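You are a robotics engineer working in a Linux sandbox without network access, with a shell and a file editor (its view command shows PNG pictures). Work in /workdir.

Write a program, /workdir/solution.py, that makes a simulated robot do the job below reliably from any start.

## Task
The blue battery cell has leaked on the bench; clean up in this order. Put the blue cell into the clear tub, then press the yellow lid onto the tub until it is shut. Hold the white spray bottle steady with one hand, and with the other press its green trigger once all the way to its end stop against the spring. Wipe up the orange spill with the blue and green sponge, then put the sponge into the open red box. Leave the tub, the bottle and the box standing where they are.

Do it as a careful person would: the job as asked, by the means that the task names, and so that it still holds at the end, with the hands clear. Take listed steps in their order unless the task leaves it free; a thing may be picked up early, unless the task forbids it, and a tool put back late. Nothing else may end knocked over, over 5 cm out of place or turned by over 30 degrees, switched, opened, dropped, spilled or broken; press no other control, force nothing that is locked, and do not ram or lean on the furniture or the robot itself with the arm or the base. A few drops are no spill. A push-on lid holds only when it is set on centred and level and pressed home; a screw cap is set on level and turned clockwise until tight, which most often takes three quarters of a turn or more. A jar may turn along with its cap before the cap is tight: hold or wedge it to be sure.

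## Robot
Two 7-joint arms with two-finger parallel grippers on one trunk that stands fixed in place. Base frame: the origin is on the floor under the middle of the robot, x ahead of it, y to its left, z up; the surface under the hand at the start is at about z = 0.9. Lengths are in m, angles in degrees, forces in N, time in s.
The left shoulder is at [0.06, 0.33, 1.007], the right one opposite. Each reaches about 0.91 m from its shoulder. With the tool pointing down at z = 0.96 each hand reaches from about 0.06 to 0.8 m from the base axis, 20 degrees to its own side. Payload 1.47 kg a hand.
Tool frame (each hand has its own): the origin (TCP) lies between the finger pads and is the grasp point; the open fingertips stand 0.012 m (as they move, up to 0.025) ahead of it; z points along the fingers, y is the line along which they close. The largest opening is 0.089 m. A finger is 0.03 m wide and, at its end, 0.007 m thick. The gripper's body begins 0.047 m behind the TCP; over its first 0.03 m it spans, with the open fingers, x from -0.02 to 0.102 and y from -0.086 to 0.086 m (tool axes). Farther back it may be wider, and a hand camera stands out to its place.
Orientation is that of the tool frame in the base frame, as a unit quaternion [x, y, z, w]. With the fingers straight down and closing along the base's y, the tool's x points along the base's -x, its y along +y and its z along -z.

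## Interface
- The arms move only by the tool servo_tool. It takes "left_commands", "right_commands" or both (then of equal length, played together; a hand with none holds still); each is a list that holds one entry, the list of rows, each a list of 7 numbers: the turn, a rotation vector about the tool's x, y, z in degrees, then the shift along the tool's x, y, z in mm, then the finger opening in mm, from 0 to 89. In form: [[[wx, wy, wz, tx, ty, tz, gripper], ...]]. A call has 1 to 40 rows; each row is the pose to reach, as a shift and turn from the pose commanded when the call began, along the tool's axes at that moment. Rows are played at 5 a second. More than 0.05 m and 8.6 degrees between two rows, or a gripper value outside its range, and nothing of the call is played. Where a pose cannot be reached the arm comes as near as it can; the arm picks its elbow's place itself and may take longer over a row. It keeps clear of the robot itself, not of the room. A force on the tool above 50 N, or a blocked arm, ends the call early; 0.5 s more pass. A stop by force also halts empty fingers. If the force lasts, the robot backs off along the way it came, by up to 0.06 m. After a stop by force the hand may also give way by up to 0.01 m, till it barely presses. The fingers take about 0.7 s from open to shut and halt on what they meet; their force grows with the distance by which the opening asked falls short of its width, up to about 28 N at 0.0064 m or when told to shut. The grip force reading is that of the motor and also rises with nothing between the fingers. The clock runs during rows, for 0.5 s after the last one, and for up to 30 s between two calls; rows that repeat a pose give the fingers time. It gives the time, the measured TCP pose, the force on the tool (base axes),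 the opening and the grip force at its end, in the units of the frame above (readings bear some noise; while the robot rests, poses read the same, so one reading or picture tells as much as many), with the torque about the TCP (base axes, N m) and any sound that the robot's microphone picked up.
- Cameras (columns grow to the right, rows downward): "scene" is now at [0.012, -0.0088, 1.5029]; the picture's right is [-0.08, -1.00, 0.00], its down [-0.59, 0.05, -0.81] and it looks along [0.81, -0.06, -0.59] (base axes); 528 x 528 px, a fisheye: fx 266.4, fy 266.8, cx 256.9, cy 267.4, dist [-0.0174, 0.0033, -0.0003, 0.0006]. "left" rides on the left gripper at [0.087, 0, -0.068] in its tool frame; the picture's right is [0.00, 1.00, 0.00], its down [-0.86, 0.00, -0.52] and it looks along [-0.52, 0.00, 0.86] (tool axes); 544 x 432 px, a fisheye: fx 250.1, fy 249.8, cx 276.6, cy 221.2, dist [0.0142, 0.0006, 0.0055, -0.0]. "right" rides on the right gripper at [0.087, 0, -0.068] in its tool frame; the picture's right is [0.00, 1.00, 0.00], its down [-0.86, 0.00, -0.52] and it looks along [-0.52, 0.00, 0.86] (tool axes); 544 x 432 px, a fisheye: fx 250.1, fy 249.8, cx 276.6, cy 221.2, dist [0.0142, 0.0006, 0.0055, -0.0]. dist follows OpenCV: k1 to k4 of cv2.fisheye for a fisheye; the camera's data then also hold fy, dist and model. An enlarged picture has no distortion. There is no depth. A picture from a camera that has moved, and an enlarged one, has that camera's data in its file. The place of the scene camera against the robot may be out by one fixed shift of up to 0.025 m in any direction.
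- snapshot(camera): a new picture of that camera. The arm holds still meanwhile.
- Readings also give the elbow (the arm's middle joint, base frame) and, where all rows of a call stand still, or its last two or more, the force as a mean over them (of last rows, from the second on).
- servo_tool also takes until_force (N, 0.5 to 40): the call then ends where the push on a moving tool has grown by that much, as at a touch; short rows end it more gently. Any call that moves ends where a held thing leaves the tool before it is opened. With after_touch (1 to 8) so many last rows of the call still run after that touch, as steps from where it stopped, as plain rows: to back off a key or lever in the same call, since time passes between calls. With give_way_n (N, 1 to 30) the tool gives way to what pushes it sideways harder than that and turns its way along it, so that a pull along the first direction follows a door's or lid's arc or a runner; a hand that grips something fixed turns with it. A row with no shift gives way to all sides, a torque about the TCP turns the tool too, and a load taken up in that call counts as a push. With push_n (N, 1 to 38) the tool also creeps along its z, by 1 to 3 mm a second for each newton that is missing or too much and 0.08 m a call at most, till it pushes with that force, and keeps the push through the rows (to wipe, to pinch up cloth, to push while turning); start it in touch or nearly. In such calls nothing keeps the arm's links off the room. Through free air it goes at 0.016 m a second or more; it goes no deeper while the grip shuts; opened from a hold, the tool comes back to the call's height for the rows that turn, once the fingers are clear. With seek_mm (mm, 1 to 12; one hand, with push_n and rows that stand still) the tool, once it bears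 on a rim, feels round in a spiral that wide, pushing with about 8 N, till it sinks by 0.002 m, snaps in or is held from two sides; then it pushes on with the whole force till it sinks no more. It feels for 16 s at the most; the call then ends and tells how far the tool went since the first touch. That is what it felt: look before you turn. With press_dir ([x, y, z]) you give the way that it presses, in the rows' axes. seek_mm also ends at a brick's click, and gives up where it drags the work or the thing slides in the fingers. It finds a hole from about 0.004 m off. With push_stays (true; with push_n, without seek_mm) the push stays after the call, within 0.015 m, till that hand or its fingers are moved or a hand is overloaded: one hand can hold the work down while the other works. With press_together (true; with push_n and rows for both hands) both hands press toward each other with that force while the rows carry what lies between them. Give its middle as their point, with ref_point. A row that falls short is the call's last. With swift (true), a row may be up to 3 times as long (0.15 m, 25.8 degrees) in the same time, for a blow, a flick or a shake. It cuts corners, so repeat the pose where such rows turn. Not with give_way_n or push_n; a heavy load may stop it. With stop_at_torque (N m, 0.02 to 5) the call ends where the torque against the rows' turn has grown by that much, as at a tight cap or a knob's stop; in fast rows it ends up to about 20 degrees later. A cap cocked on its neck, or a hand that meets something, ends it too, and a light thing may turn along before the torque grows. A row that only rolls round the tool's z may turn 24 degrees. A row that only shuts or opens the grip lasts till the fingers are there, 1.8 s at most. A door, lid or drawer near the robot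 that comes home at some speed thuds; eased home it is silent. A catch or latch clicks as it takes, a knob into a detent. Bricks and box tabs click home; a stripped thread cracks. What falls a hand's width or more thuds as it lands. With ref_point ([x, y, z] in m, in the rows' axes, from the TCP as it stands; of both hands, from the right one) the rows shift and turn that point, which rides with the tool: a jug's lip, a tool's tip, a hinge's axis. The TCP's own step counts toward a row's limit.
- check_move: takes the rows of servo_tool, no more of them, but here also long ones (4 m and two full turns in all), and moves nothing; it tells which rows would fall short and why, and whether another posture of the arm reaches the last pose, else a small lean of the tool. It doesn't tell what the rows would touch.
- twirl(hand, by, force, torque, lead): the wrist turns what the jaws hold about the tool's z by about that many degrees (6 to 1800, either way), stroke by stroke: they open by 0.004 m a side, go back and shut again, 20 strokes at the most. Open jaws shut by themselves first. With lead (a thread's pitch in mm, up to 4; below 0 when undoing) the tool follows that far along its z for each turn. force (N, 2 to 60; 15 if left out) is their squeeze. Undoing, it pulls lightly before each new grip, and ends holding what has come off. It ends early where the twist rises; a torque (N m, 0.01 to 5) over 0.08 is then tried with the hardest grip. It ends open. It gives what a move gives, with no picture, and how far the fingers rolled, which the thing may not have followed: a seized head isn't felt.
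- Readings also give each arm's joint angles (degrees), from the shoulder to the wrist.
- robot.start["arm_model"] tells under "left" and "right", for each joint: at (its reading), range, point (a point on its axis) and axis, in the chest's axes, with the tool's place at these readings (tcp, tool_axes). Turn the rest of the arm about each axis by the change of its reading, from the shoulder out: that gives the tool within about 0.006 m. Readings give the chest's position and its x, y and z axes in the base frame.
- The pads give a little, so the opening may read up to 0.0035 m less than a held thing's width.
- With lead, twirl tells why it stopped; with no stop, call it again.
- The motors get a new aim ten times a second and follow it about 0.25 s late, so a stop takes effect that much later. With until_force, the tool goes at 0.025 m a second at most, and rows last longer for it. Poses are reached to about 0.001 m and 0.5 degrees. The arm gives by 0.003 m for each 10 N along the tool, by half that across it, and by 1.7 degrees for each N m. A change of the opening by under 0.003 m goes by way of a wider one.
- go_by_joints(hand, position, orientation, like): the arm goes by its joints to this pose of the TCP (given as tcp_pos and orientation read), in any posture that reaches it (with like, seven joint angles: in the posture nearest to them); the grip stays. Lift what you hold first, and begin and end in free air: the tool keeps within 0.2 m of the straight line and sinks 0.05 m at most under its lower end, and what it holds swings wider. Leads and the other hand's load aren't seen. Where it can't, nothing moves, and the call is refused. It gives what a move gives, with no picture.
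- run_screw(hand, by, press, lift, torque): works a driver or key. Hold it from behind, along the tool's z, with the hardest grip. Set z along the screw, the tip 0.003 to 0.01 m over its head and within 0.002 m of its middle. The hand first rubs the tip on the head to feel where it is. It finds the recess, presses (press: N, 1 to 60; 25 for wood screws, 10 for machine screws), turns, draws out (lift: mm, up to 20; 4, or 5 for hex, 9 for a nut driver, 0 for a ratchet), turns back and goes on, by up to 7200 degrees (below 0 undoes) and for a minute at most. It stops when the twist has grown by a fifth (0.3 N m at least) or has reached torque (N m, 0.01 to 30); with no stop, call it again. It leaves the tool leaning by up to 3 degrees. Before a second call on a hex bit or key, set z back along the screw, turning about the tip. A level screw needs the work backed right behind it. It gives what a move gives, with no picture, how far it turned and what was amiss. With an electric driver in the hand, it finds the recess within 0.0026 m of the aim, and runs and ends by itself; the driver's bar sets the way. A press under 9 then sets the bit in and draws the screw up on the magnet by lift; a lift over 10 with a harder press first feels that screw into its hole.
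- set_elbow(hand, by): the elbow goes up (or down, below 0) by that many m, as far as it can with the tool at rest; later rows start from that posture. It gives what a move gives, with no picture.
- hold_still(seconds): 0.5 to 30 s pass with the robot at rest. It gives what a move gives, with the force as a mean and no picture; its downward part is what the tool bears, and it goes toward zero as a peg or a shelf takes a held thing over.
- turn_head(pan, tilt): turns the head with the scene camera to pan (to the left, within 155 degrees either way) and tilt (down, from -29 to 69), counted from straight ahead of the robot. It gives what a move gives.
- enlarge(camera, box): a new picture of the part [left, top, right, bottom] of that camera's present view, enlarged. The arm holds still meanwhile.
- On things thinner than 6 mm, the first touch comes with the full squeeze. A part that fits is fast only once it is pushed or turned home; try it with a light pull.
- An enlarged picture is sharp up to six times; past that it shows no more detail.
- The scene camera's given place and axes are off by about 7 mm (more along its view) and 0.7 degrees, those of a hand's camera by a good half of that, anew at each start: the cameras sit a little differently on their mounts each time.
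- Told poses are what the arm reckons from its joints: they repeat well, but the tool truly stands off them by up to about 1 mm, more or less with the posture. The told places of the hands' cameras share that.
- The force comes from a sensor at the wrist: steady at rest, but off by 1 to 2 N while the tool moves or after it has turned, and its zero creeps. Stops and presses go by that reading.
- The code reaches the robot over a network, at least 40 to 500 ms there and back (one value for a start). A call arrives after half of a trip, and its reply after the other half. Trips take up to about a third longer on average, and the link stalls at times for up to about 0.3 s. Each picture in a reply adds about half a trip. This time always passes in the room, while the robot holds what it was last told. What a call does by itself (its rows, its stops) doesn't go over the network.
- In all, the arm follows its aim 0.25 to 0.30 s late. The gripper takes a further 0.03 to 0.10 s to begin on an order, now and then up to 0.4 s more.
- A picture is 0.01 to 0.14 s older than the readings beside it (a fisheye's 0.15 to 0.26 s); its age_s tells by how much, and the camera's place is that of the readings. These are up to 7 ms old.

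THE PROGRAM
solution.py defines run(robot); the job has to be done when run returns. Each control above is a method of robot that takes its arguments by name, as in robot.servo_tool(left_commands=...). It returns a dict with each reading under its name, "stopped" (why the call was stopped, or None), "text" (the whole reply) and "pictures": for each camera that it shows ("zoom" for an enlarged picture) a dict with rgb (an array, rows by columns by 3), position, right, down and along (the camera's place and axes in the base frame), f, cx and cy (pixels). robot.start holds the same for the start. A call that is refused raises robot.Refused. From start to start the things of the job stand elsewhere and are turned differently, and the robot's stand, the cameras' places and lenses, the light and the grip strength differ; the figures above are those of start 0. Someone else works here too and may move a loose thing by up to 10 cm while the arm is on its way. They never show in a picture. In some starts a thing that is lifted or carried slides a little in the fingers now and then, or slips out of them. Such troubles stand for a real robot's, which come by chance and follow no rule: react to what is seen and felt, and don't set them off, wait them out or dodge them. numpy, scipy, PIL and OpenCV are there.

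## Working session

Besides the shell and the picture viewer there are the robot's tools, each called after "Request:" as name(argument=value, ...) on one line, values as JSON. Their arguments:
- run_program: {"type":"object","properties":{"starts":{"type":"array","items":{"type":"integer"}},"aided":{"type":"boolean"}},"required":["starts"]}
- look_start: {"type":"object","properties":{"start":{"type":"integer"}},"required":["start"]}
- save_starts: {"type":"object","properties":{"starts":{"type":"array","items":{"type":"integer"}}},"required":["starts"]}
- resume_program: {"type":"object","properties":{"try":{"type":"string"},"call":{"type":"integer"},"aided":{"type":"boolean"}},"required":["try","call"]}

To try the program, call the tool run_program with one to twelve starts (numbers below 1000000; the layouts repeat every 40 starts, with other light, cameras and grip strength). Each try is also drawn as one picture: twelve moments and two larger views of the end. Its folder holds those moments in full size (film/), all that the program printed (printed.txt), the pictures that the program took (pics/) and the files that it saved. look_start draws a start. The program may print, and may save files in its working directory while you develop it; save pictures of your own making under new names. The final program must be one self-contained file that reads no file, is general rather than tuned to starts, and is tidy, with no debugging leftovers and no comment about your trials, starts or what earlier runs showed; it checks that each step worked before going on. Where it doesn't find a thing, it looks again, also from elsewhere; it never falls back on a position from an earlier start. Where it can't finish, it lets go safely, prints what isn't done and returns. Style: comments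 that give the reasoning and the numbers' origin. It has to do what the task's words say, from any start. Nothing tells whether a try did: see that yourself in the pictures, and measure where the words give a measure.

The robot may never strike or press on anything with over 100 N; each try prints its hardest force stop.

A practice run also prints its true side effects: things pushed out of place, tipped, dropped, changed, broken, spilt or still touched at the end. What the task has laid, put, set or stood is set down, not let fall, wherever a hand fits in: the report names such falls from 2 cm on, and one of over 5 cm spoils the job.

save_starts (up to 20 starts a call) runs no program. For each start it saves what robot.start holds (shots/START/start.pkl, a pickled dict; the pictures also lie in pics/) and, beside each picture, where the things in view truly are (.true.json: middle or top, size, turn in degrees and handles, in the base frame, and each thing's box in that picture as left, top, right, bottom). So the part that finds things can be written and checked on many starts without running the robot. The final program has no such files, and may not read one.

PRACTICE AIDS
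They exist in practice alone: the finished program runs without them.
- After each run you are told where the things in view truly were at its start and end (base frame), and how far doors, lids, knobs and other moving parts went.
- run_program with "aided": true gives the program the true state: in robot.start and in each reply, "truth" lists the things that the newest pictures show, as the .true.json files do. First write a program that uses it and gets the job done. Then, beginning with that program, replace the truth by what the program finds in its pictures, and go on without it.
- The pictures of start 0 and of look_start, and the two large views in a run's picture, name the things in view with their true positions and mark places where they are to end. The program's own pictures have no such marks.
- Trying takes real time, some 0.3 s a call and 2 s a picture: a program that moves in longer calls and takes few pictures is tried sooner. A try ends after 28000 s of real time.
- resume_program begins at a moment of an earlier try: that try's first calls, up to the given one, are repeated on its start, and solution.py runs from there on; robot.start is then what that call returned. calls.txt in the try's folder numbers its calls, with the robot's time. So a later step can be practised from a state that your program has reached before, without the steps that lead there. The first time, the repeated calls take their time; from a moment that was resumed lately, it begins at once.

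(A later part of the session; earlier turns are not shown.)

```bash
cd /workdir && wc -l src/*.py dev/*.py && cat dev/ub.sh
```

```text
    17 src/p00_head.py
   146 src/p10_geom.py
   246 src/p20_world.py
    96 src/p30_rig.py
    65 src/p40_things.py
    33 src/p45_bench.py
   108 src/p50_view.py
   130 src/p52_find.py
    29 src/p54_tub.py
    93 src/p56_room.py
   218 src/p60_job.py
    81 src/p62_survey.py
   220 src/p70_carry.py
   200 src/p72_lid.py
    98 src/p74_spray.py
    82 src/p76_wipe.py
   111 src/p78_box.py
    58 src/p90_main.py
    63 dev/aid.py
    19 dev/cal.py
    23 dev/cal2.py
     9 dev/d.py
    25 dev/e1.py
    18 dev/e2.py
    47 dev/e3.py
    22 dev/e4.py
    61 dev/e5.py
    21 dev/fix.py
    27 dev/g1.py
    14 dev/h.py
    11 dev/k0.py
    19 dev/k1.py
    54 dev/lib0.py
    53 dev/log.py
    12 dev/m2.py
    68 dev/mock.py
    14 dev/mont.py
    14 dev/o1.py
    19 dev/o2.py
    21 dev/rp.py
     6 dev/s1.py
    13 dev/s10.py
    17 dev/s2.py
    14 dev/s3.py
    19 dev/s4.py
    10 dev/s5.py
    19 dev/s6.py
    18 dev/s7.py
    10 dev/s8.py
    22 dev/s9.py
    17 dev/spills.py
    11 dev/t.py
    13 dev/t10.py
     8 dev/t3.py
     8 dev/t5.py
    17 dev/t6.py
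    17 dev/t7.py
    12 dev/t8.py
    17 dev/t9.py
    15 dev/tab.py
    10 dev/tail.py
    11 dev/trig.py
    19 dev/v.py
    45 dev/xlib.py
  3033 total
cd /workdir; cat src/p*.py dev/fix.py dev/log.py $1 > solution.py; python3 -c "import ast;ast.parse(open('/workdir/solution.py').read())"
```

```bash
cd /workdir && cat src/p00_head.py src/p10_geom.py src/p20_world.py
```

```text
"""Clean up after a leaked battery cell: tub the cell, shut the tub, spray, wipe, bin the sponge."""
import cv2
import numpy as np
from scipy import ndimage
from scipy.optimize import least_squares
from scipy.sparse.csgraph import dijkstra
from scipy.spatial.transform import Rotation


class Trouble(Exception):
    """A step did not go as planned; the message says what was seen or felt."""


class Refusal(Trouble):
    """The robot refused a call, and nothing moved."""


# ---------------------------------------------------------------- geometry

UP = np.array([0.0, 0.0, 1.0])
HANDS = ("left", "right")
OTHER = {"left": "right", "right": "left"}


def unit(v):
    v = np.asarray(v, float)
    return v / np.linalg.norm(v, axis=-1, keepdims=True)


def heading(az):
    """Level unit vector at an azimuth in degrees."""
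    a = np.radians(az)
    return np.stack([np.cos(a), np.sin(a), 0.0 * a], -1)


def azimuth(v):
    v = np.asarray(v, float)
    return np.degrees(np.arctan2(v[..., 1], v[..., 0]))


def wrap(deg, period=360.0):
    return (deg + period / 2) % period - period / 2


def at_height(p, z):
    return np.array([p[0], p[1], z])


def turn(axis, deg):
    """Rotation matrices about axis 0, 1 or 2, for one angle or an array of them."""
    a = np.radians(np.asarray(deg, float))
    i, j = (axis + 1) % 3, (axis + 2) % 3
    R = np.zeros(a.shape + (3, 3))
    R[..., axis, axis] = 1
    R[..., i, i] = R[..., j, j] = np.cos(a)
    R[..., j, i] = np.sin(a)
    R[..., i, j] = -np.sin(a)
    return R


def tool(az, tilt=0.0, roll=0.0):
    """Tool axes with the fingers leaning from straight down toward az. At roll 0 they close
    level and the camera hangs on the near, lower side; at roll 180 it rides on top."""
    return turn(2, az) @ turn(1, 180.0 - np.asarray(tilt, float)) @ turn(2, roll)


def apply(R, v):
    return np.einsum("...ij,...j->...i", R, v)


def grid(*axes):
    """Every combination of the given values, as one flat array per axis."""
    return [g.ravel() for g in np.meshgrid(*[np.asarray(a, float) for a in axes], indexing="ij")]


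# ---------------------------------------------------------------- the arms

# The fingertips swing on 55 mm links: 12 mm ahead of the TCP when open, 25 mm at most.
def tip_ahead(opening):
    return -0.030 + np.sqrt(0.055 ** 2 - (opening / 2 - 0.009) ** 2)


class Arm:
    """Kinematics of one arm, taken from the robot's own arm model. Joint angles are in degrees.
    Joints 1, 3, 5 and 7 roll about the stretched arm, joints 2, 4 and 6 bend it."""

    def __init__(self, model, chest):
        points, axes = np.array(model["point"]), unit(model["axis"])
        tcp = np.array(model["tcp"])
        for i, angle in enumerate(model["at"]):      # undo the readings: the arm stands straight up
            R = Rotation.from_rotvec(-angle * axes[i], degrees=True).as_matrix()
            points[i + 1:] = (points[i + 1:] - points[i]) @ R.T + points[i]
            axes[i + 1:] = axes[i + 1:] @ R.T
            tcp = R @ (tcp - points[i]) + points[i]
        self.shoulder = points[0] + chest
        self.sign = np.sign(axes.sum(1))
        self.upper, self.fore = points[3] - points[0], points[5] - points[3]
        self.wrist = tcp - points[5]
        self.low, self.high = np.array(model["range"]).T

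    def frames(self, q):
        """Places and axes of the upper arm, the forearm, the wrist and the tool."""
        q = np.asarray(q, float) * self.sign
        R3 = turn(2, q[..., 0]) @ turn(1, q[..., 1]) @ turn(2, q[..., 2])
        elbow = self.shoulder + R3 @ self.upper
        R4 = R3 @ turn(1, q[..., 3])
        wrist = elbow + R4 @ self.fore
        R6 = R4 @ turn(2, q[..., 4]) @ turn(1, q[..., 5])
        return [(self.shoulder + 0 * elbow, R3), (elbow, R4), (wrist, R6),
                (wrist + R6 @ self.wrist, R6 @ turn(2, q[..., 6] + 180))]

    def pose(self, q):
        return self.frames(q)[3]

    def solve(self, p, R, q7, bend, flip):
        """Joint angles (NaN where there are none) for TCP poses. Joint 7 fixes the elbow's
        place; bend and flip (+1 or -1) pick the branch at the wrist and at the shoulder."""
        R6 = R @ turn(2, -self.sign[6] * q7 - 180)
        reach = p - R6 @ self.wrist - self.shoulder
        a, b = np.linalg.norm(self.upper), np.linalg.norm(self.fore)
        straight = np.arctan2(self.upper[0], self.upper[2]) - np.arctan2(self.fore[0], self.fore[2])
        with np.errstate(invalid="ignore"):
            q4 = np.degrees(straight + np.arccos(((reach ** 2).sum(-1) - a * a - b * b) / (2 * a * b)))
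            v4 = turn(1, -q4) @ self.upper + self.fore
            v6 = apply(np.swapaxes(R6, -1, -2), reach)
            q6 = np.degrees(bend * np.arccos(v4[..., 2] / np.hypot(v6[..., 0], v6[..., 2]))
                            - np.arctan2(v6[..., 0], v6[..., 2]))
        q5 = azimuth(v4) - azimuth(apply(turn(1, q6), v6))
        R3 = R6 @ turn(1, -q6) @ turn(2, -q5) @ turn(1, -q4)
        q1 = np.degrees(np.arctan2(flip * R3[..., 1, 2], flip * R3[..., 0, 2]))
        q2 = flip * np.degrees(np.arccos(np.clip(R3[..., 2, 2], -1, 1)))
        q3 = np.degrees(np.arctan2(flip * R3[..., 2, 1], -flip * R3[..., 2, 0]))
        q = np.stack([q1, q2, q3, q4, q5, q6, self.sign[6] * q7 + 0 * q1], -1) * self.sign
        return wrap(q - 90.0 * (np.arange(7) == 3)) + 90.0 * (np.arange(7) == 3)

    def spare_reach(self, p, R):
        """How much farther the wrist could go, with joint 7 turned to the best, before the arm is nearly straight."""
        line = p - self.wrist[2] * R[..., 2] - self.shoulder
        along = (line * R[..., 2]).sum(-1)
        beside = np.linalg.norm(np.cross(line, R[..., 2]), axis=-1) - abs(self.wrist[0])
        return np.linalg.norm(self.upper) + np.linalg.norm(self.fore) - 0.007 - np.hypot(along, beside)

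    def slack(self, q):
        """Degrees left to the nearest joint end; -1 where there is no solution."""
        return np.nan_to_num(np.minimum(q - self.low, self.high - q).min(-1), nan=-1.0)

    def follow(self, q, p, R):
        """The postures that least joint motion takes from q to the nearby poses p, R, as the
        servo does, and the miss in m (a radian counts as 0.3 m)."""
        q = np.array(q, float)
        for step in range(7):
            f = self.frames(q)
            miss = np.concatenate([p - f[3][0], 0.3 * Rotation.from_matrix(
                R @ np.swapaxes(f[3][1], -1, -2)).as_rotvec()], -1)
            if step == 6 or np.abs(miss).max() < 2e-4:
                return q, np.linalg.norm(miss, axis=-1)
            axes = np.stack([UP + 0 * f[0][0], turn(2, q[..., 0] * self.sign[0])[..., 1], f[0][1][..., 2],
                             f[1][1][..., 1], f[1][1][..., 2], f[2][1][..., 1], f[2][1][..., 2]], -2)
            axes = axes * self.sign[:, None]
            arms = f[3][0][..., None, :] - np.stack([f[i][0] for i in (0, 0, 0, 1, 2, 2, 3)], -2)
            J = np.concatenate([np.cross(axes, arms), 0.3 * axes], -1)
            gram = np.swapaxes(J, -1, -2) @ J + 2e-5 * np.eye(6)
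            q += np.clip(np.degrees((J @ np.linalg.solve(gram, miss[..., None]))[..., 0]), -20, 20)

# ---------------------------------------------------------------- room for the arms

def hand_spheres(opening):
    """Spheres (x, y, z, radius) that cover the hand, in tool axes, the finger plates first. The
    body and the camera get 5 mm to spare, the fingers none, since they come close to things."""
    tip, y = tip_ahead(opening), opening / 2
    plates = [(0.0115, y + 0.0035, tip - 0.0035, 0.0035), (0.0105, y + 0.0045, tip - 0.018, 0.005),
              (0.0105, y + 0.0045, tip - 0.033, 0.005)]
    links = [(0.010, y + 0.010, tip - 0.048, 0.008), (0.006, y + 0.019, tip - 0.064, 0.011)]
    sides = [(0, 0.044 + y / 2, -0.080, 0.016), (0, 0.030, -0.070, 0.027), (0, 0.021, -0.103, 0.038)]
    middle = [(0, 0, -0.070, 0.027), (0, 0, -0.140, 0.049), (0, 0, -0.185, 0.052),
              (0.092, 0, -0.079, 0.026), (0.062, 0, -0.106, 0.016)]
    return np.array([(a * x, b * y, z, r) for x, y, z, r in plates + links for a in (1, -1) for b in (1, -1)]
                    + [(x, b * y, z, r) for x, y, z, r in sides for b in (1, -1)] + middle)


# Spheres round the upper arm, the forearm and the wrist, fitted to their outlines plus 1 cm.
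LINK_SPHERES = [np.array([(0, 0, 0.10, 0.11), (0, 0, 0.20, 0.07)]),
                np.array([(0, 0, 0, 0.095), (-0.04, 0, 0.06, 0.095), (-0.0775, 0, 0.13, 0.07),
                          (-0.0775, 0, 0.20, 0.06), (-0.0775, 0, 0.27, 0.07)]),
                np.array([(0, 0, 0, 0.072), (-0.076, 0, -0.003, 0.068)])]
NO_LOAD = np.zeros((0, 4))


def placed(spheres, p, R):
    """Spheres given in a frame, as (..., n, 4) in the base frame."""
    centres = p[..., None, :] + spheres[:, :3] @ np.swapaxes(R, -1, -2)
    return np.concatenate([centres, np.broadcast_to(spheres[:, 3:], centres.shape[:-1] + (1,))], -1)


def gap(a, b):
    """Least distance between two sets of spheres."""
    p, q = a[..., :3], b[..., :3]
    square = (p * p).sum(-1)[..., :, None] + (q * q).sum(-1)[..., None, :] - 2 * p @ np.swapaxes(q, -1, -2)
    return (np.sqrt(np.abs(square)) - a[..., :, None, 3] - b[..., None, :, 3]).min((-1, -2))


class Solid:
    """A block with rounded upright edges (so also a cylinder); with a wall it is a tube."""

    def __init__(self, centre, axes, half, corner=0.0, wall=0.0):
        self.centre, self.axes, self.half = np.asarray(centre, float), axes, np.asarray(half, float)
        self.corner, self.wall = corner, wall

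    def distance(self, P):
        q = np.abs((P - self.centre) @ self.axes) - self.half
        x, y, z = q[..., 0] + self.corner, q[..., 1] + self.corner, q[..., 2]
        side = np.hypot(np.maximum(x, 0), np.maximum(y, 0)) + np.minimum(np.maximum(x, y), 0) - self.corner
        if self.wall:
            side = np.abs(side + self.wall / 2) - self.wall / 2
        return np.hypot(np.maximum(side, 0), np.maximum(z, 0)) + np.minimum(np.maximum(side, z), 0)

    def moved(self, p, R=np.eye(3)):
        return Solid(p + R @ self.centre, R @ self.axes, self.half, self.corner, self.wall)

    def outline(self):
        """Points round the lower and the upper face."""
        way = heading(np.arange(7.5, 360, 15) if self.corner else np.arange(45, 360, 90))
        rim = np.sign(way) * (self.half - self.corner) + self.corner * way
        return self.centre + np.vstack([rim - self.half[2] * UP, rim + self.half[2] * UP]) @ self.axes.T


def block(x, y, z, corner=0.0, wall=0.0):
    """A solid from its extents; a single number stands for that much to either side."""
    low, high = np.array([(-e, e) if np.isscalar(e) else e for e in (x, y, z)]).T
    return Solid((low + high) / 2, np.eye(3), (high - low) / 2, corner, wall)


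def drum(radius, z, wall=0.0):
    return block(radius, radius, z, radius, wall)


class Planner:
    """Finds postures and ways that keep clear of the named obstacles and of the robot itself."""

    def __init__(self, rig):
        self.rig = rig
        self.obstacles = {}
        self.random = np.random.default_rng(0)
        # The head's pole, the unseen room behind, the plate that carries the arms, and their feet.
        self.trunk = [drum(0.045, (0, 1.6)), block((-2, -0.32), 2, (0, 3)), block(0.16, 0.45, (0, 0.76))]
        self.trunk += [drum(0.07, (-1, 0.05)).moved(arm.shoulder) for arm in rig.arms.values()]

    def room(self, spheres, skip=(), more=()):
        """Least distance from the spheres to the obstacles."""
        solids = [s for name, group in self.obstacles.items() if name not in skip for s in group]
        sets = spheres.reshape(-1, *spheres.shape[-2:])
        middle = sets[..., :3].mean(1)
        size = (np.linalg.norm(sets[..., :3] - middle[:, None], axis=-1) + sets[..., 3]).max(1)
        room = np.ones(len(sets))
        for solid in solids + list(more):
            d = solid.distance(middle) - size      # beyond 5 cm this bound will do
            near = d < np.minimum(room, 0.05)
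            d[near] = (solid.distance(sets[near, :, :3]) - sets[near, :, 3]).min(1)
            room = np.minimum(room, d)
        return room.reshape(spheres.shape[:-2])

    def body(self, hand, q, opening, load=NO_LOAD):
        """Spheres of the three links and of the hand with its load."""
        frames = self.rig.arms[hand].frames(q)
        return ([placed(s, *f) for s, f in zip(LINK_SPHERES, frames)]
                + [placed(np.vstack([hand_spheres(opening), load]), *frames[3])])

    def standing(self, hand):
        """Spheres of an arm as it stands now."""
        return np.concatenate(self.body(hand, self.rig.joints(hand), self.rig.opening[hand]))

    def hand_room(self, p, R, opening, load=NO_LOAD, skip=(), other=None):
        """Room round a hand; skip names what its fingers and its load may touch."""
        own = hand_spheres(opening)
        near, rest = placed(np.vstack([own[:12], load]), p, R), placed(own[12:], p, R)
        d = np.minimum(self.room(near, skip, self.trunk), self.room(rest, (), self.trunk))
        return d if other is None else np.minimum(d, gap(np.concatenate([near, rest], -2), other))

    def arm_room(self, hand, q, other):
        upper, fore, wrist, fist = self.body(hand, q, 0.089)
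        fist = fist[..., -11:, :]
        links = np.concatenate([fore, wrist], -2)
        d = np.minimum(self.room(upper[..., 1:, :], (), self.trunk[:1]), self.room(links, (), self.trunk))
        if other is not None:
            d = np.minimum(d, gap(np.concatenate([upper, links], -2), other))
        # The spheres are generous, so the arm may come 15 mm into its own.
        folded = np.minimum(gap(np.concatenate([wrist, fist], -2), upper), gap(fist, fore[..., :4, :]))
        return np.minimum(d, folded + 0.015)

    def postures(self, hand, p, R):
        """All postures, 12 degrees of joint 7 apart, for each of the poses: pose index, angles."""
        q7, bend, flip = grid(np.arange(-162, 163, 12), (-1, 1), (-1, 1))
        arm = self.rig.arms[hand]
        q = arm.solve(p[:, None], R[:, None], q7, bend, flip)
        index, branch = np.nonzero(arm.slack(q) > 6)
        return index, q[index, branch]

    def strain(self, hand, q, room):
        """How awkward a posture is: little room, a joint near its end, a straight or low elbow, a
        wrist that is straight or bent the unusual way."""
        arm = self.rig.arms[hand]
        return (np.maximum(0, 1 - room / 0.04) ** 2 + np.maximum(0, 1 - arm.slack(q) / 30) ** 2
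                + np.maximum(0, 1 - (q[..., 3] - 23) / 25) ** 2 + np.clip(1 - q[..., 5] / 35, 0, 1.2)
                + 2 * np.maximum(0, 1.15 - arm.frames(q)[1][0][..., 2]))

    def reach(self, hand, poses, opening, cost=0.0, load=NO_LOAD, skip=(), other="standing", keep=4, tries=250):
        """Picks among candidates, each a short run of straight moves. poses lists the run's
        (places, axes), the hardest to reach first. Gives (cost, candidate, postures along the
        run) for the best few."""
        arm = self.rig.arms[hand]
        other = self.standing(OTHER[hand]) if isinstance(other, str) else other
        count = max(max(np.size(p) // 3, np.size(R) // 9) for p, R in poses)
        poses = [(np.broadcast_to(p, (count, 3)), np.broadcast_to(R, (count, 3, 3))) for p, R in poses]
        cost = np.broadcast_to(cost, count).astype(float)
        alive, room = np.nonzero(np.isfinite(cost))[0], np.ones(count)
        for p, R in poses:
            alive = alive[arm.spare_reach(p[alive], R[alive]) > -0.005]
            room[alive] = np.minimum(room[alive], self.hand_room(p[alive], R[alive], opening, load, skip, other))
            alive = alive[room[alive] > 0]
        cost += np.maximum(0, 1 - room / 0.02) ** 2
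        alive = alive[np.argsort(cost[alive], kind="stable")]
        found = []
        for chunk in np.split(alive, range(tries, len(alive), tries)):
            if len(chunk) and (len(found) < keep or cost[chunk[0]] < found[0][0] - 0.6):
                found += self._runs(hand, [(p[chunk], R[chunk]) for p, R in poses], cost[chunk], chunk, other, keep)
                found.sort(key=lambda f: f[0])
        return found[:keep]

    def _runs(self, hand, poses, cost, names, other, keep):
        arm = self.rig.arms[hand]
        index, q = self.postures(hand, *poses[0])
        if not len(q):
            return []
        room = self.arm_room(hand, q, other)
        travel = np.linalg.norm(q - self.rig.joints(hand), axis=-1) / 500
        rank = np.where(room > 0, cost[index] + travel + self.strain(hand, q, room), np.inf)
        best = np.argsort(rank)[:400 + 4 * keep]
        best = best[np.isfinite(rank[best])]
        index, q, travel = index[best], q[best], travel[best]
        worst, run = self.strain(hand, q, room[best]), [q]
        for (p0, R0), (p1, R1) in zip(poses, poses[1:]):
            if not len(q):
                return []
            steps = int(np.linalg.norm(p1 - p0, axis=-1).max() / 0.06) + 1
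            swing = Rotation.from_matrix(np.swapaxes(R0[index], -1, -2) @ R1[index]).as_rotvec()
            for s in np.arange(1, steps + 1) / steps:
                before = q
                q, miss = arm.follow(q, (p0 + s * (p1 - p0))[index], R0[index] @ Rotation.from_rotvec(s * swing).as_matrix())
                room = self.arm_room(hand, q, other)
                fine = (miss < 5e-4) & (room > 0) & (arm.slack(q) > 4) & (np.abs(q - before).max(-1) < 45)
                worst = np.where(fine, np.maximum(worst, self.strain(hand, q, room)), np.inf)
            run.append(q)
        total, found = cost[index] + travel + worst, {}
        for i in np.argsort(total):
            if np.isfinite(total[i]) and len(found) < keep:      # one posture of each kind per candidate
                kind = (index[i], *(q[i, [0, 4, 5]] // (120, 180, 180)))
                found.setdefault(kind, (total[i], names[index[i]], [q[i] for q in run]))
        return list(found.values())

    def way(self, hand, goal, load, bench):
        """Postures between which the joints can go straight to the goal: the shortest way through
        random postures, each leg checked only when it is wanted. None if there is no way. A load
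        stays over the bench if it can, since what falls to the floor is out of reach."""
        arm, opening = self.rig.arms[hand], self.rig.opening[hand]
        other = self.standing(OTHER[hand])

        def room(q):
            p, R = arm.pose(q)
            d = np.minimum(self.hand_room(p, R, opening, load, (), other), self.arm_room(hand, q, other))
            return np.minimum(d, bench.inside(p + R @ load[:, :3].mean(0)) / 3) if len(load) and bench and margin > 0.01 else d

        def passable(a, b):
            q = np.linspace(nodes[a], nodes[b], int(np.abs(nodes[a] - nodes[b]).max() / 2.5) + 3)
            p = arm.pose(q)[0]
            wanted = np.minimum(ends[0] + 0.1 * np.linalg.norm(p - tips[0], axis=1),
                                ends[1] + 0.1 * np.linalg.norm(p - tips[1], axis=1)) - 0.003
            return bool(np.all(room(q) > np.minimum(wanted, margin)))

        nodes, margin = np.array([self.rig.joints(hand), goal]), 0.02
        ends, tips = room(nodes), arm.pose(nodes)[0]
        if passable(0, 1):
            return [goal]
        for spread, margin in ((15, 0.02), (35, 0.015), (60, 0.008)):
            # Raised and drawn-back copies of both ends are the likeliest stops; the rest is random.
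            p, R = arm.pose(nodes[:2])
            shifts = [0.06 * UP, 0.14 * UP, 0.25 * UP, -0.07 * R[:, :, 2], 0.1 * (UP - R[:, :, 2])]
            eased = np.vstack([arm.follow(nodes[:2], p + shift, R)[0] for shift in shifts])
            pairs = eased[self.random.integers(len(eased), size=(2, 400))]
            share = self.random.random((400, 1))
            extra = np.vstack([eased, share * pairs[0] + (1 - share) * pairs[1] + self.random.normal(0, spread, (400, 7))])
            extra = extra[(arm.slack(extra) > 5) & (room(extra) > margin)]
            nodes = np.vstack([nodes[:2], extra[:130]])
            length = np.linalg.norm((nodes[:, None] - nodes) * [1, 1, 1, 1, 0.6, 0.6, 0.4], axis=-1) + 25
            checked = set()
            for _ in range(350):
                total, before = dijkstra(length, indices=0, return_predecessors=True)
                if not np.isfinite(total[1]):
                    break
                chain = [1]
                while chain[0] != 0:
                    chain.insert(0, before[chain[0]])
                for a, b in zip(chain, chain[1:]):
                    if (a, b) not in checked and not passable(a, b):
                        length[a, b] = length[b, a] = 0      # no edge
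                        break
                    checked.add((a, b))
                else:
                    return list(nodes[chain[1:]])
        return None
```

```bash
cd /workdir && cat src/p30_rig.py src/p40_things.py src/p45_bench.py src/p50_view.py
```

```text
# ---------------------------------------------------------------- driving the robot

class Rig:
    """The robot's controls, in base-frame poses, with the latest readings."""

    def __init__(self, robot):
        self.robot, self.state = robot, robot.start
        chest = np.array(robot.start["chest position"])
        self.arms = {h: Arm(robot.start["arm_model"][h], chest) for h in HANDS}
        self.opening = {h: min(0.089, robot.start[h + "_grip_width"]) for h in HANDS}
        self.aim = {h: self.pose(h) for h in HANDS}      # rows count from the commanded pose

    def call(self, name, **arguments):
        try:
            reply = getattr(self.robot, name)(**arguments)
        except self.robot.Refused as refusal:
            raise Refusal(f"{name} was refused: {refusal}") from None
        if "left_tcp_pos" in reply:
            self.state = reply
        return reply

    def pose(self, hand):
        return (np.array(self.state[hand + "_tcp_pos"]),
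                Rotation.from_quat(self.state[hand + "_orientation"]).as_matrix())

    def joints(self, hand):
        return np.array(self.state[hand + "_joint angles"])

    def force(self, hand):
        return np.array(self.state[hand + "_force"])

    def width(self, hand):
        return self.state[hand + "_grip_width"]

    def rows(self, poses, **options):
        """Plays up to 40 poses (place, axes, opening) per hand; tells why the call was stopped, if it was."""
        for hand, run in poses.items():
            p0, R0 = self.aim[hand]
            options[hand + "_commands"] = [[[*Rotation.from_matrix(R0.T @ R).as_rotvec(degrees=True).tolist(),
                                             *(1000 * R0.T @ (p - p0)).tolist(), float(np.clip(1000 * g, 0, 89))] for p, R, g in run]]
        reply = self.call("servo_tool", **options)
        for hand, run in poses.items():
            self.opening[hand] = run[-1][2]
            # After a stop or a row that fell short the robot counts from where the hand is.
            self.aim[hand] = self.pose(hand) if reply["stopped"] or "out of reach" in reply["text"] else run[-1][:2]
        return reply["stopped"]

    def glide(self, hand, *stops, opening=None, speed=0.15, rest=0, **options):
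        """Straight moves through places or (place, axes), at five rows a second."""
        p0, R0 = self.aim[hand]
        opening = self.opening[hand] if opening is None else opening
        poses = []
        for stop in stops:
            p1, R1 = stop if isinstance(stop, tuple) else (stop, R0)
            swing = Rotation.from_matrix(R0.T @ R1).as_rotvec()
            n = int(max(np.linalg.norm(p1 - p0) * 5 / speed, np.degrees(np.linalg.norm(swing)) / 7)) + 1
            poses += [(p0 + s * (p1 - p0), R0 @ Rotation.from_rotvec(s * swing).as_matrix(), opening)
                      for s in np.arange(1, n + 1) / n]
            p0, R0 = p1, R1
        poses += [(p0, R0, opening)] * rest
        for first in range(0, len(poses), 40):
            stopped = self.rows({hand: poses[first:first + 40]}, **options)
            if stopped:
                return stopped
        return None

    def move(self, hand, *stops, **options):
        """A glide that is expected to meet nothing."""
        stopped = self.glide(hand, *stops, **options)
        if stopped:
            raise Trouble(stopped)

    def fingers(self, hand, opening):
        """Sets the opening and waits for the fingers; gives the width that they came to."""
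        self.rows({hand: [(*self.aim[hand], opening)]})
        return self.width(hand)

    def swing(self, hand, goal):
        """Goes straight to a posture by the joints; tells whether the arm kept to that line. The
        robot picks the posture for a pose itself, and only from near by is its pick the one meant;
        hence pieces of 50 degrees. A piece that it refuses is played as rows."""
        arm, start = self.arms[hand], self.joints(hand)
        for q in np.linspace(start, goal, int(np.abs(goal - start).max() / 50) + 2)[1:]:
            p, R = arm.pose(q)
            try:
                stopped = self.call("go_by_joints", hand=hand, position=p.tolist(), like=q.tolist(),
                                    orientation=Rotation.from_matrix(R).as_quat().tolist())["stopped"]
                self.aim[hand] = self.pose(hand)
            except Refusal:
                stopped = self.glide(hand, *zip(*arm.pose(np.linspace(self.joints(hand), q, 6)[1:])), speed=0.2)
            if stopped:
                raise Trouble(stopped)
            if np.abs(self.joints(hand) - q).max() > 14 or np.linalg.norm(self.pose(hand)[0] - p) > 0.01:
                return False
        return True

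# ---------------------------------------------------------------- the things

BENCH = 0.9                 # height of the bench top, as given with the task
LID_RADIUS, LID_HEIGHT = 0.053, 0.0095
TUB_RADIUS, TUB_HEIGHT = 0.049, 0.082
SHUT_HEIGHT = 0.086         # the lid's top when it is home
FLOOR = 0.003               # thickness of the tub's and the box's floor
BOX_HINGE = np.array([0.0, 0.053, 0.062]), turn(0, 75)      # its lid stands open by 105 degrees

# Coloured parts of each thing in its own axes, measured on the things. The cell and the sponge,
# which may come to lie another way up, count from their middle, the others from their foot.
# The bottle counts from under its neck, with x toward the trigger.
PARTS = {
    "cell": [("blue", drum(0.009, 0.032))] + [("metal", drum(0.009, (z - 0.0003, z + 0.0003))) for z in (-0.0323, 0.0323)],
    "tub": [("clear", drum(TUB_RADIUS, (0, TUB_HEIGHT), wall=0.003))],
    "lid": [("yellow", drum(LID_RADIUS, (0, LID_HEIGHT)))],
    "sponge": [("blue", block(0.047, 0.032, (-0.016, 0.007), 0.008)), ("green", block(0.047, 0.032, (0.007, 0.016), 0.008))],
    "box": [("red", block(0.075, 0.050, (0, 0.060), wall=0.003)),
            ("red", block(0.077, (0, 0.104), (-0.004, 0)).moved(*BOX_HINGE)),
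            ("metal", block(0.040, (0.050, 0.100), (-0.030, -0.004)).moved(*BOX_HINGE))],
    "bottle": [("label", block(0.051, 0.029, (0, 0.115), 0.024)), ("white", block(0.041, 0.026, (0.115, 0.145), 0.022)),
               ("white", block(0.027, 0.020, (0.145, 0.170), 0.019)), ("white", drum(0.014, (0.170, 0.208))),
               ("green", drum(0.016, (0.208, 0.228))), ("green", drum(0.0105, (0.228, 0.240))),
               ("white", block((-0.041, 0.046), 0.012, (0.240, 0.271))), ("white", block((-0.041, -0.02), 0.012, (0.228, 0.240))),
               ("green", block((0.046, 0.060), 0.008, (0.251, 0.268))), ("green", block((0.037, 0.046), 0.007, (0.197, 0.245)))],
}


def balls(xs, ys, zs, radius):
    return np.column_stack([*grid(xs, ys, zs), np.full(len(xs) * len(ys) * len(zs), radius)])


def ring(radius, z=0.0, count=72):
    return radius * heading(np.arange(count) * 360 / count) + z * UP


# Spheres that fill what is carried. A squeezed sponge spreads at its ends, so its corners get 2 mm more.
FILLING = {
    "cell": balls([0], [0], np.linspace(-0.024, 0.024, 4), 0.0095),
    "lid": np.column_stack([np.vstack([ring(0.048, 0.005, 24), ring(0.025, 0.005, 8)]), np.full(32, 0.005)]),
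    "sponge": np.vstack([balls([-0.032, 0, 0.032], [-0.017, 0.017], [0], 0.016),
                         balls([-0.043, 0.043], [-0.028, 0, 0.028], [-0.011, 0.011], 0.005)]),
}


class Thing:
    """A thing of the job at a place, with its axes."""

    def __init__(self, name, p, R):
        self.name, self.p, self.R = name, np.asarray(p, float), R
        self.views = []      # the close looks that it was placed by

    def parts(self):
        return [(colour, solid.moved(self.p, self.R)) for colour, solid in PARTS[self.name]]

    def solids(self):
        return [solid for _, solid in self.parts()]

    def middle(self):
        return self.p + {"bottle": 0.22, "tub": TUB_HEIGHT, "box": 0.06}.get(self.name, 0.0) * UP

    def turned(self, yaw):
        """The thing's axes after turns about the vertical."""
        return turn(2, yaw) @ self.R


class Bench:
    """The bench top: a rectangle with its middle, its axes and its half sides."""

    def __init__(self, middle, yaw, half):
        self.p, self.R, self.half = at_height(middle, BENCH), turn(2, yaw), np.asarray(half, float)

    def inside(self, P):
        """How far points lie within the nearest edge."""
        return (self.half - np.abs((P - self.p) @ self.R)[..., :2]).min(-1)

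    def edge_spots(self, inset, p):
        """Spots along all edges, that far inside and every 4 cm from those nearest to p, and the
        azimuth that leads inward from each."""
        spots, inward = [], []
        for axis, side in ((0, -1), (0, 1), (1, -1), (1, 1)):
            out, length = side * self.R[:, axis], self.half[1 - axis] - 0.08
            for t in np.arange(((p - self.p) @ self.R[:, 1 - axis] + length) % 0.04 - length, length, 0.04):
                spots.append(self.p + (self.half[axis] - inset) * out + t * self.R[:, 1 - axis])
                inward.append(azimuth(-out))
        return np.array(spots), np.array(inward)

    def outward(self, p):
        """The way to the edge that is nearest to p."""
        local = ((p - self.p) @ self.R)[:2]
        axis = (self.half - np.abs(local)).argmin()
        return np.sign(local[axis]) * self.R[:, axis]

    def solids(self):
        """The top, 4 cm thick, and the frame and drawers under it, which stand 2 cm back."""
        x, y = self.half
        return [solid.moved(self.p, self.R) for solid in (block(x, y, (-0.04, 0)), block(x - 0.02, y, (-BENCH, -0.04)))]

# ---------------------------------------------------------------- pictures

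# Hue, its tolerance (degrees) and half the saturation of each colour, with the bench made grey.
# The tolerances shut out the lime cells in the tray and the teal of the analyser.
COLOURS = {"red": (2, 13, 0.35), "orange": (28, 10, 0.24), "yellow": (52, 13, 0.25),
           "green": (128, 26, 0.20), "blue": (218, 12, 0.24)}


def sight_spheres(opening):
    """Spheres that cover all that a hand hides; its camera is left out."""
    spheres = hand_spheres(opening)[:-2]
    return np.vstack([spheres, spheres[:20] * (0, 1, 1, 1)]) + (0, 0, 0, 0.006)


class View:
    """A hand camera's picture: where points show in it, and its layers. These are the brightness,
    how much each pixel has of each colour, and "free", which is 0 where the given spheres hide the room."""

    def __init__(self, picture, tool_pose, mount, spheres):
        self.tool = tool_pose
        self.p = np.array(picture["position"]) + tool_pose[1] @ mount
        self.R = np.column_stack([picture["right"], picture["down"], picture["along"]])
        self.focal, self.centre = np.array([picture["f"], picture["fy"]]), np.array([picture["cx"], picture["cy"]])
        self.bulge = [*picture["dist"][::-1], 1.0]
        # Most of what a camera sees here is grey, so the median tint is the camera's own.
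        rgb = picture["rgb"].astype(np.float32)
        plain = rgb[(rgb.min(-1) > 50) & (rgb.max(-1) < 250)]
        rgb /= (np.median(plain / plain.mean(-1, keepdims=True), 0) * np.percentile(plain.mean(-1), 60)).astype(np.float32)
        hue, saturation, value = cv2.split(cv2.cvtColor(rgb, cv2.COLOR_RGB2HSV))
        # The hue of black is noise, and that of overexposed white is the tint's opposite.
        saturation *= np.clip(value / 0.3, 0, 1) * np.clip((250 - picture["rgb"].min(-1).astype(np.float32)) / 40, 0, 1)
        self.layers = {name: np.clip((wide - np.abs(wrap(hue - middle))) / 5 + 0.5, 0, 1) * np.clip(1.5 * saturation / half - 1, 0, 1)
                       for name, (middle, wide, half) in COLOURS.items()}
        grey = rgb.mean(-1)
        slope = np.hypot(*np.gradient(blur(grey, 1)))      # an edge is what stands out from the grain
        self.layers.update(grey=grey, tint=saturation, edge=slope ** 2 / (slope ** 2 + 4 * np.median(slope[value > 0.5]) ** 2))
        rows, columns = value.shape
        rays = self.rays(np.dstack(np.meshgrid(np.arange(1.5, columns, 4), np.arange(1.5, rows, 4))))
        toward = spheres[:, :3] - self.p
        blocked = rays @ toward.T > np.sqrt(np.maximum((toward ** 2).sum(-1) - spheres[:, 3] ** 2, 0))
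        free = ~blocked.any(-1) & (rays @ self.R[:, 2] > 0.5)      # the lens's circle ends at 62 degrees
        self.layers["free"] = cv2.resize(free.astype(np.float32), (columns, rows))

    def project(self, P):
        d = (P - self.p) @ self.R
        aside = np.hypot(d[..., 0], d[..., 1]) + 1e-9
        angle = np.arctan2(aside, d[..., 2])
        return self.centre + self.focal * d[..., :2] * (angle * np.polyval(self.bulge, angle ** 2) / aside)[..., None]

    def rays(self, pixels):
        xy = (pixels - self.centre) / self.focal
        angle = bent = np.linalg.norm(xy, axis=-1, keepdims=True) + 1e-9
        for _ in range(4):
            angle = bent / np.polyval(self.bulge, angle ** 2)
        return np.concatenate([xy * np.sin(angle) / bent, np.cos(angle)], -1) @ self.R.T

    def sample(self, P, *names):
        """Layers at a sheet of points, (rows, columns, 3); 0 beyond the picture."""
        where = self.project(P).astype(np.float32)
        return [cv2.remap(self.layers[name], where, None, cv2.INTER_LINEAR) for name in names]

    def blobs(self, colour):
        """Downward lines of sight to the largest patches of a colour."""
        _, _, stats, centres = cv2.connectedComponentsWithStats((self.layers[colour] * self.layers["free"] > 0.5).astype(np.uint8))
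        order = 1 + np.argsort(-stats[1:, cv2.CC_STAT_AREA])[:25]
        rays = self.rays(centres[order[stats[order, cv2.CC_STAT_AREA] > 10]])
        return rays[rays[:, 2] < -0.1]


def sheet(middle, half, step):
    """A level square of points, x along its rows' index and y along its columns'."""
    ticks = np.arange(-round(half / step), round(half / step) + 1) * step
    return middle + np.dstack([*np.meshgrid(ticks, ticks, indexing="ij"), np.zeros((len(ticks),) * 2)])


def blur(image, sigma):
    return cv2.GaussianBlur(image, (0, 0), sigma)


def climb(score, start, steps):
    """The best point near the start, by grids of seven points a side with these steps."""
    best = np.array(start, float)
    for step in steps:
        near = best + np.column_stack(grid(*[np.arange(-3, 4)] * len(best))) * step
        best = near[score(near).argmax()]
    return best


# Edges that outline an open finger for its camera, in mm of tool axes: both ends and the way outward.
FINGER_EDGES = [((14.5, 47, 11), (14.5, 52, 11), (0, 0, 1)), ((14.5, 52.5, 9), (14.5, 52.5, -3), (0, 1, 0)),
                ((11, 44.5, 10), (-11, 44.5, 10), (0, -1, 0)), ((-14, 44.5, 7), (-14, 44.5, -17), (0, -1, 0))]


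def mount_error(views):
    """How far a hand's camera truly stands from its given place, in tool axes: the shift that puts
    the outline of the open fingers where its views show it. The brightest of all views has the
    black fingers against a bright ground."""
    p, R = views[0].tool
    views[0].layers["bright"] = blur(np.minimum(np.max([view.layers["grey"] for view in views], 0), 0.9), 1)
    edges = [(np.linspace(a, b, 6) * (1, side, 1), np.tile(out, (6, 1)) * (1, side, 1)) for a, b, out in FINGER_EDGES for side in (1, -1)]
    points, out = (np.vstack(column) / 1000 for column in zip(*edges))

    def contrast(shifts):
        outside, inside = (views[0].sample(p + (points + side * out - shifts[:, None]) @ R.T, "bright")[0] for side in (1, -1))
        return (outside - inside).mean(1)

    return climb(contrast, np.zeros(3), (0.003, 0.001, 0.0005, 0.0002))
```

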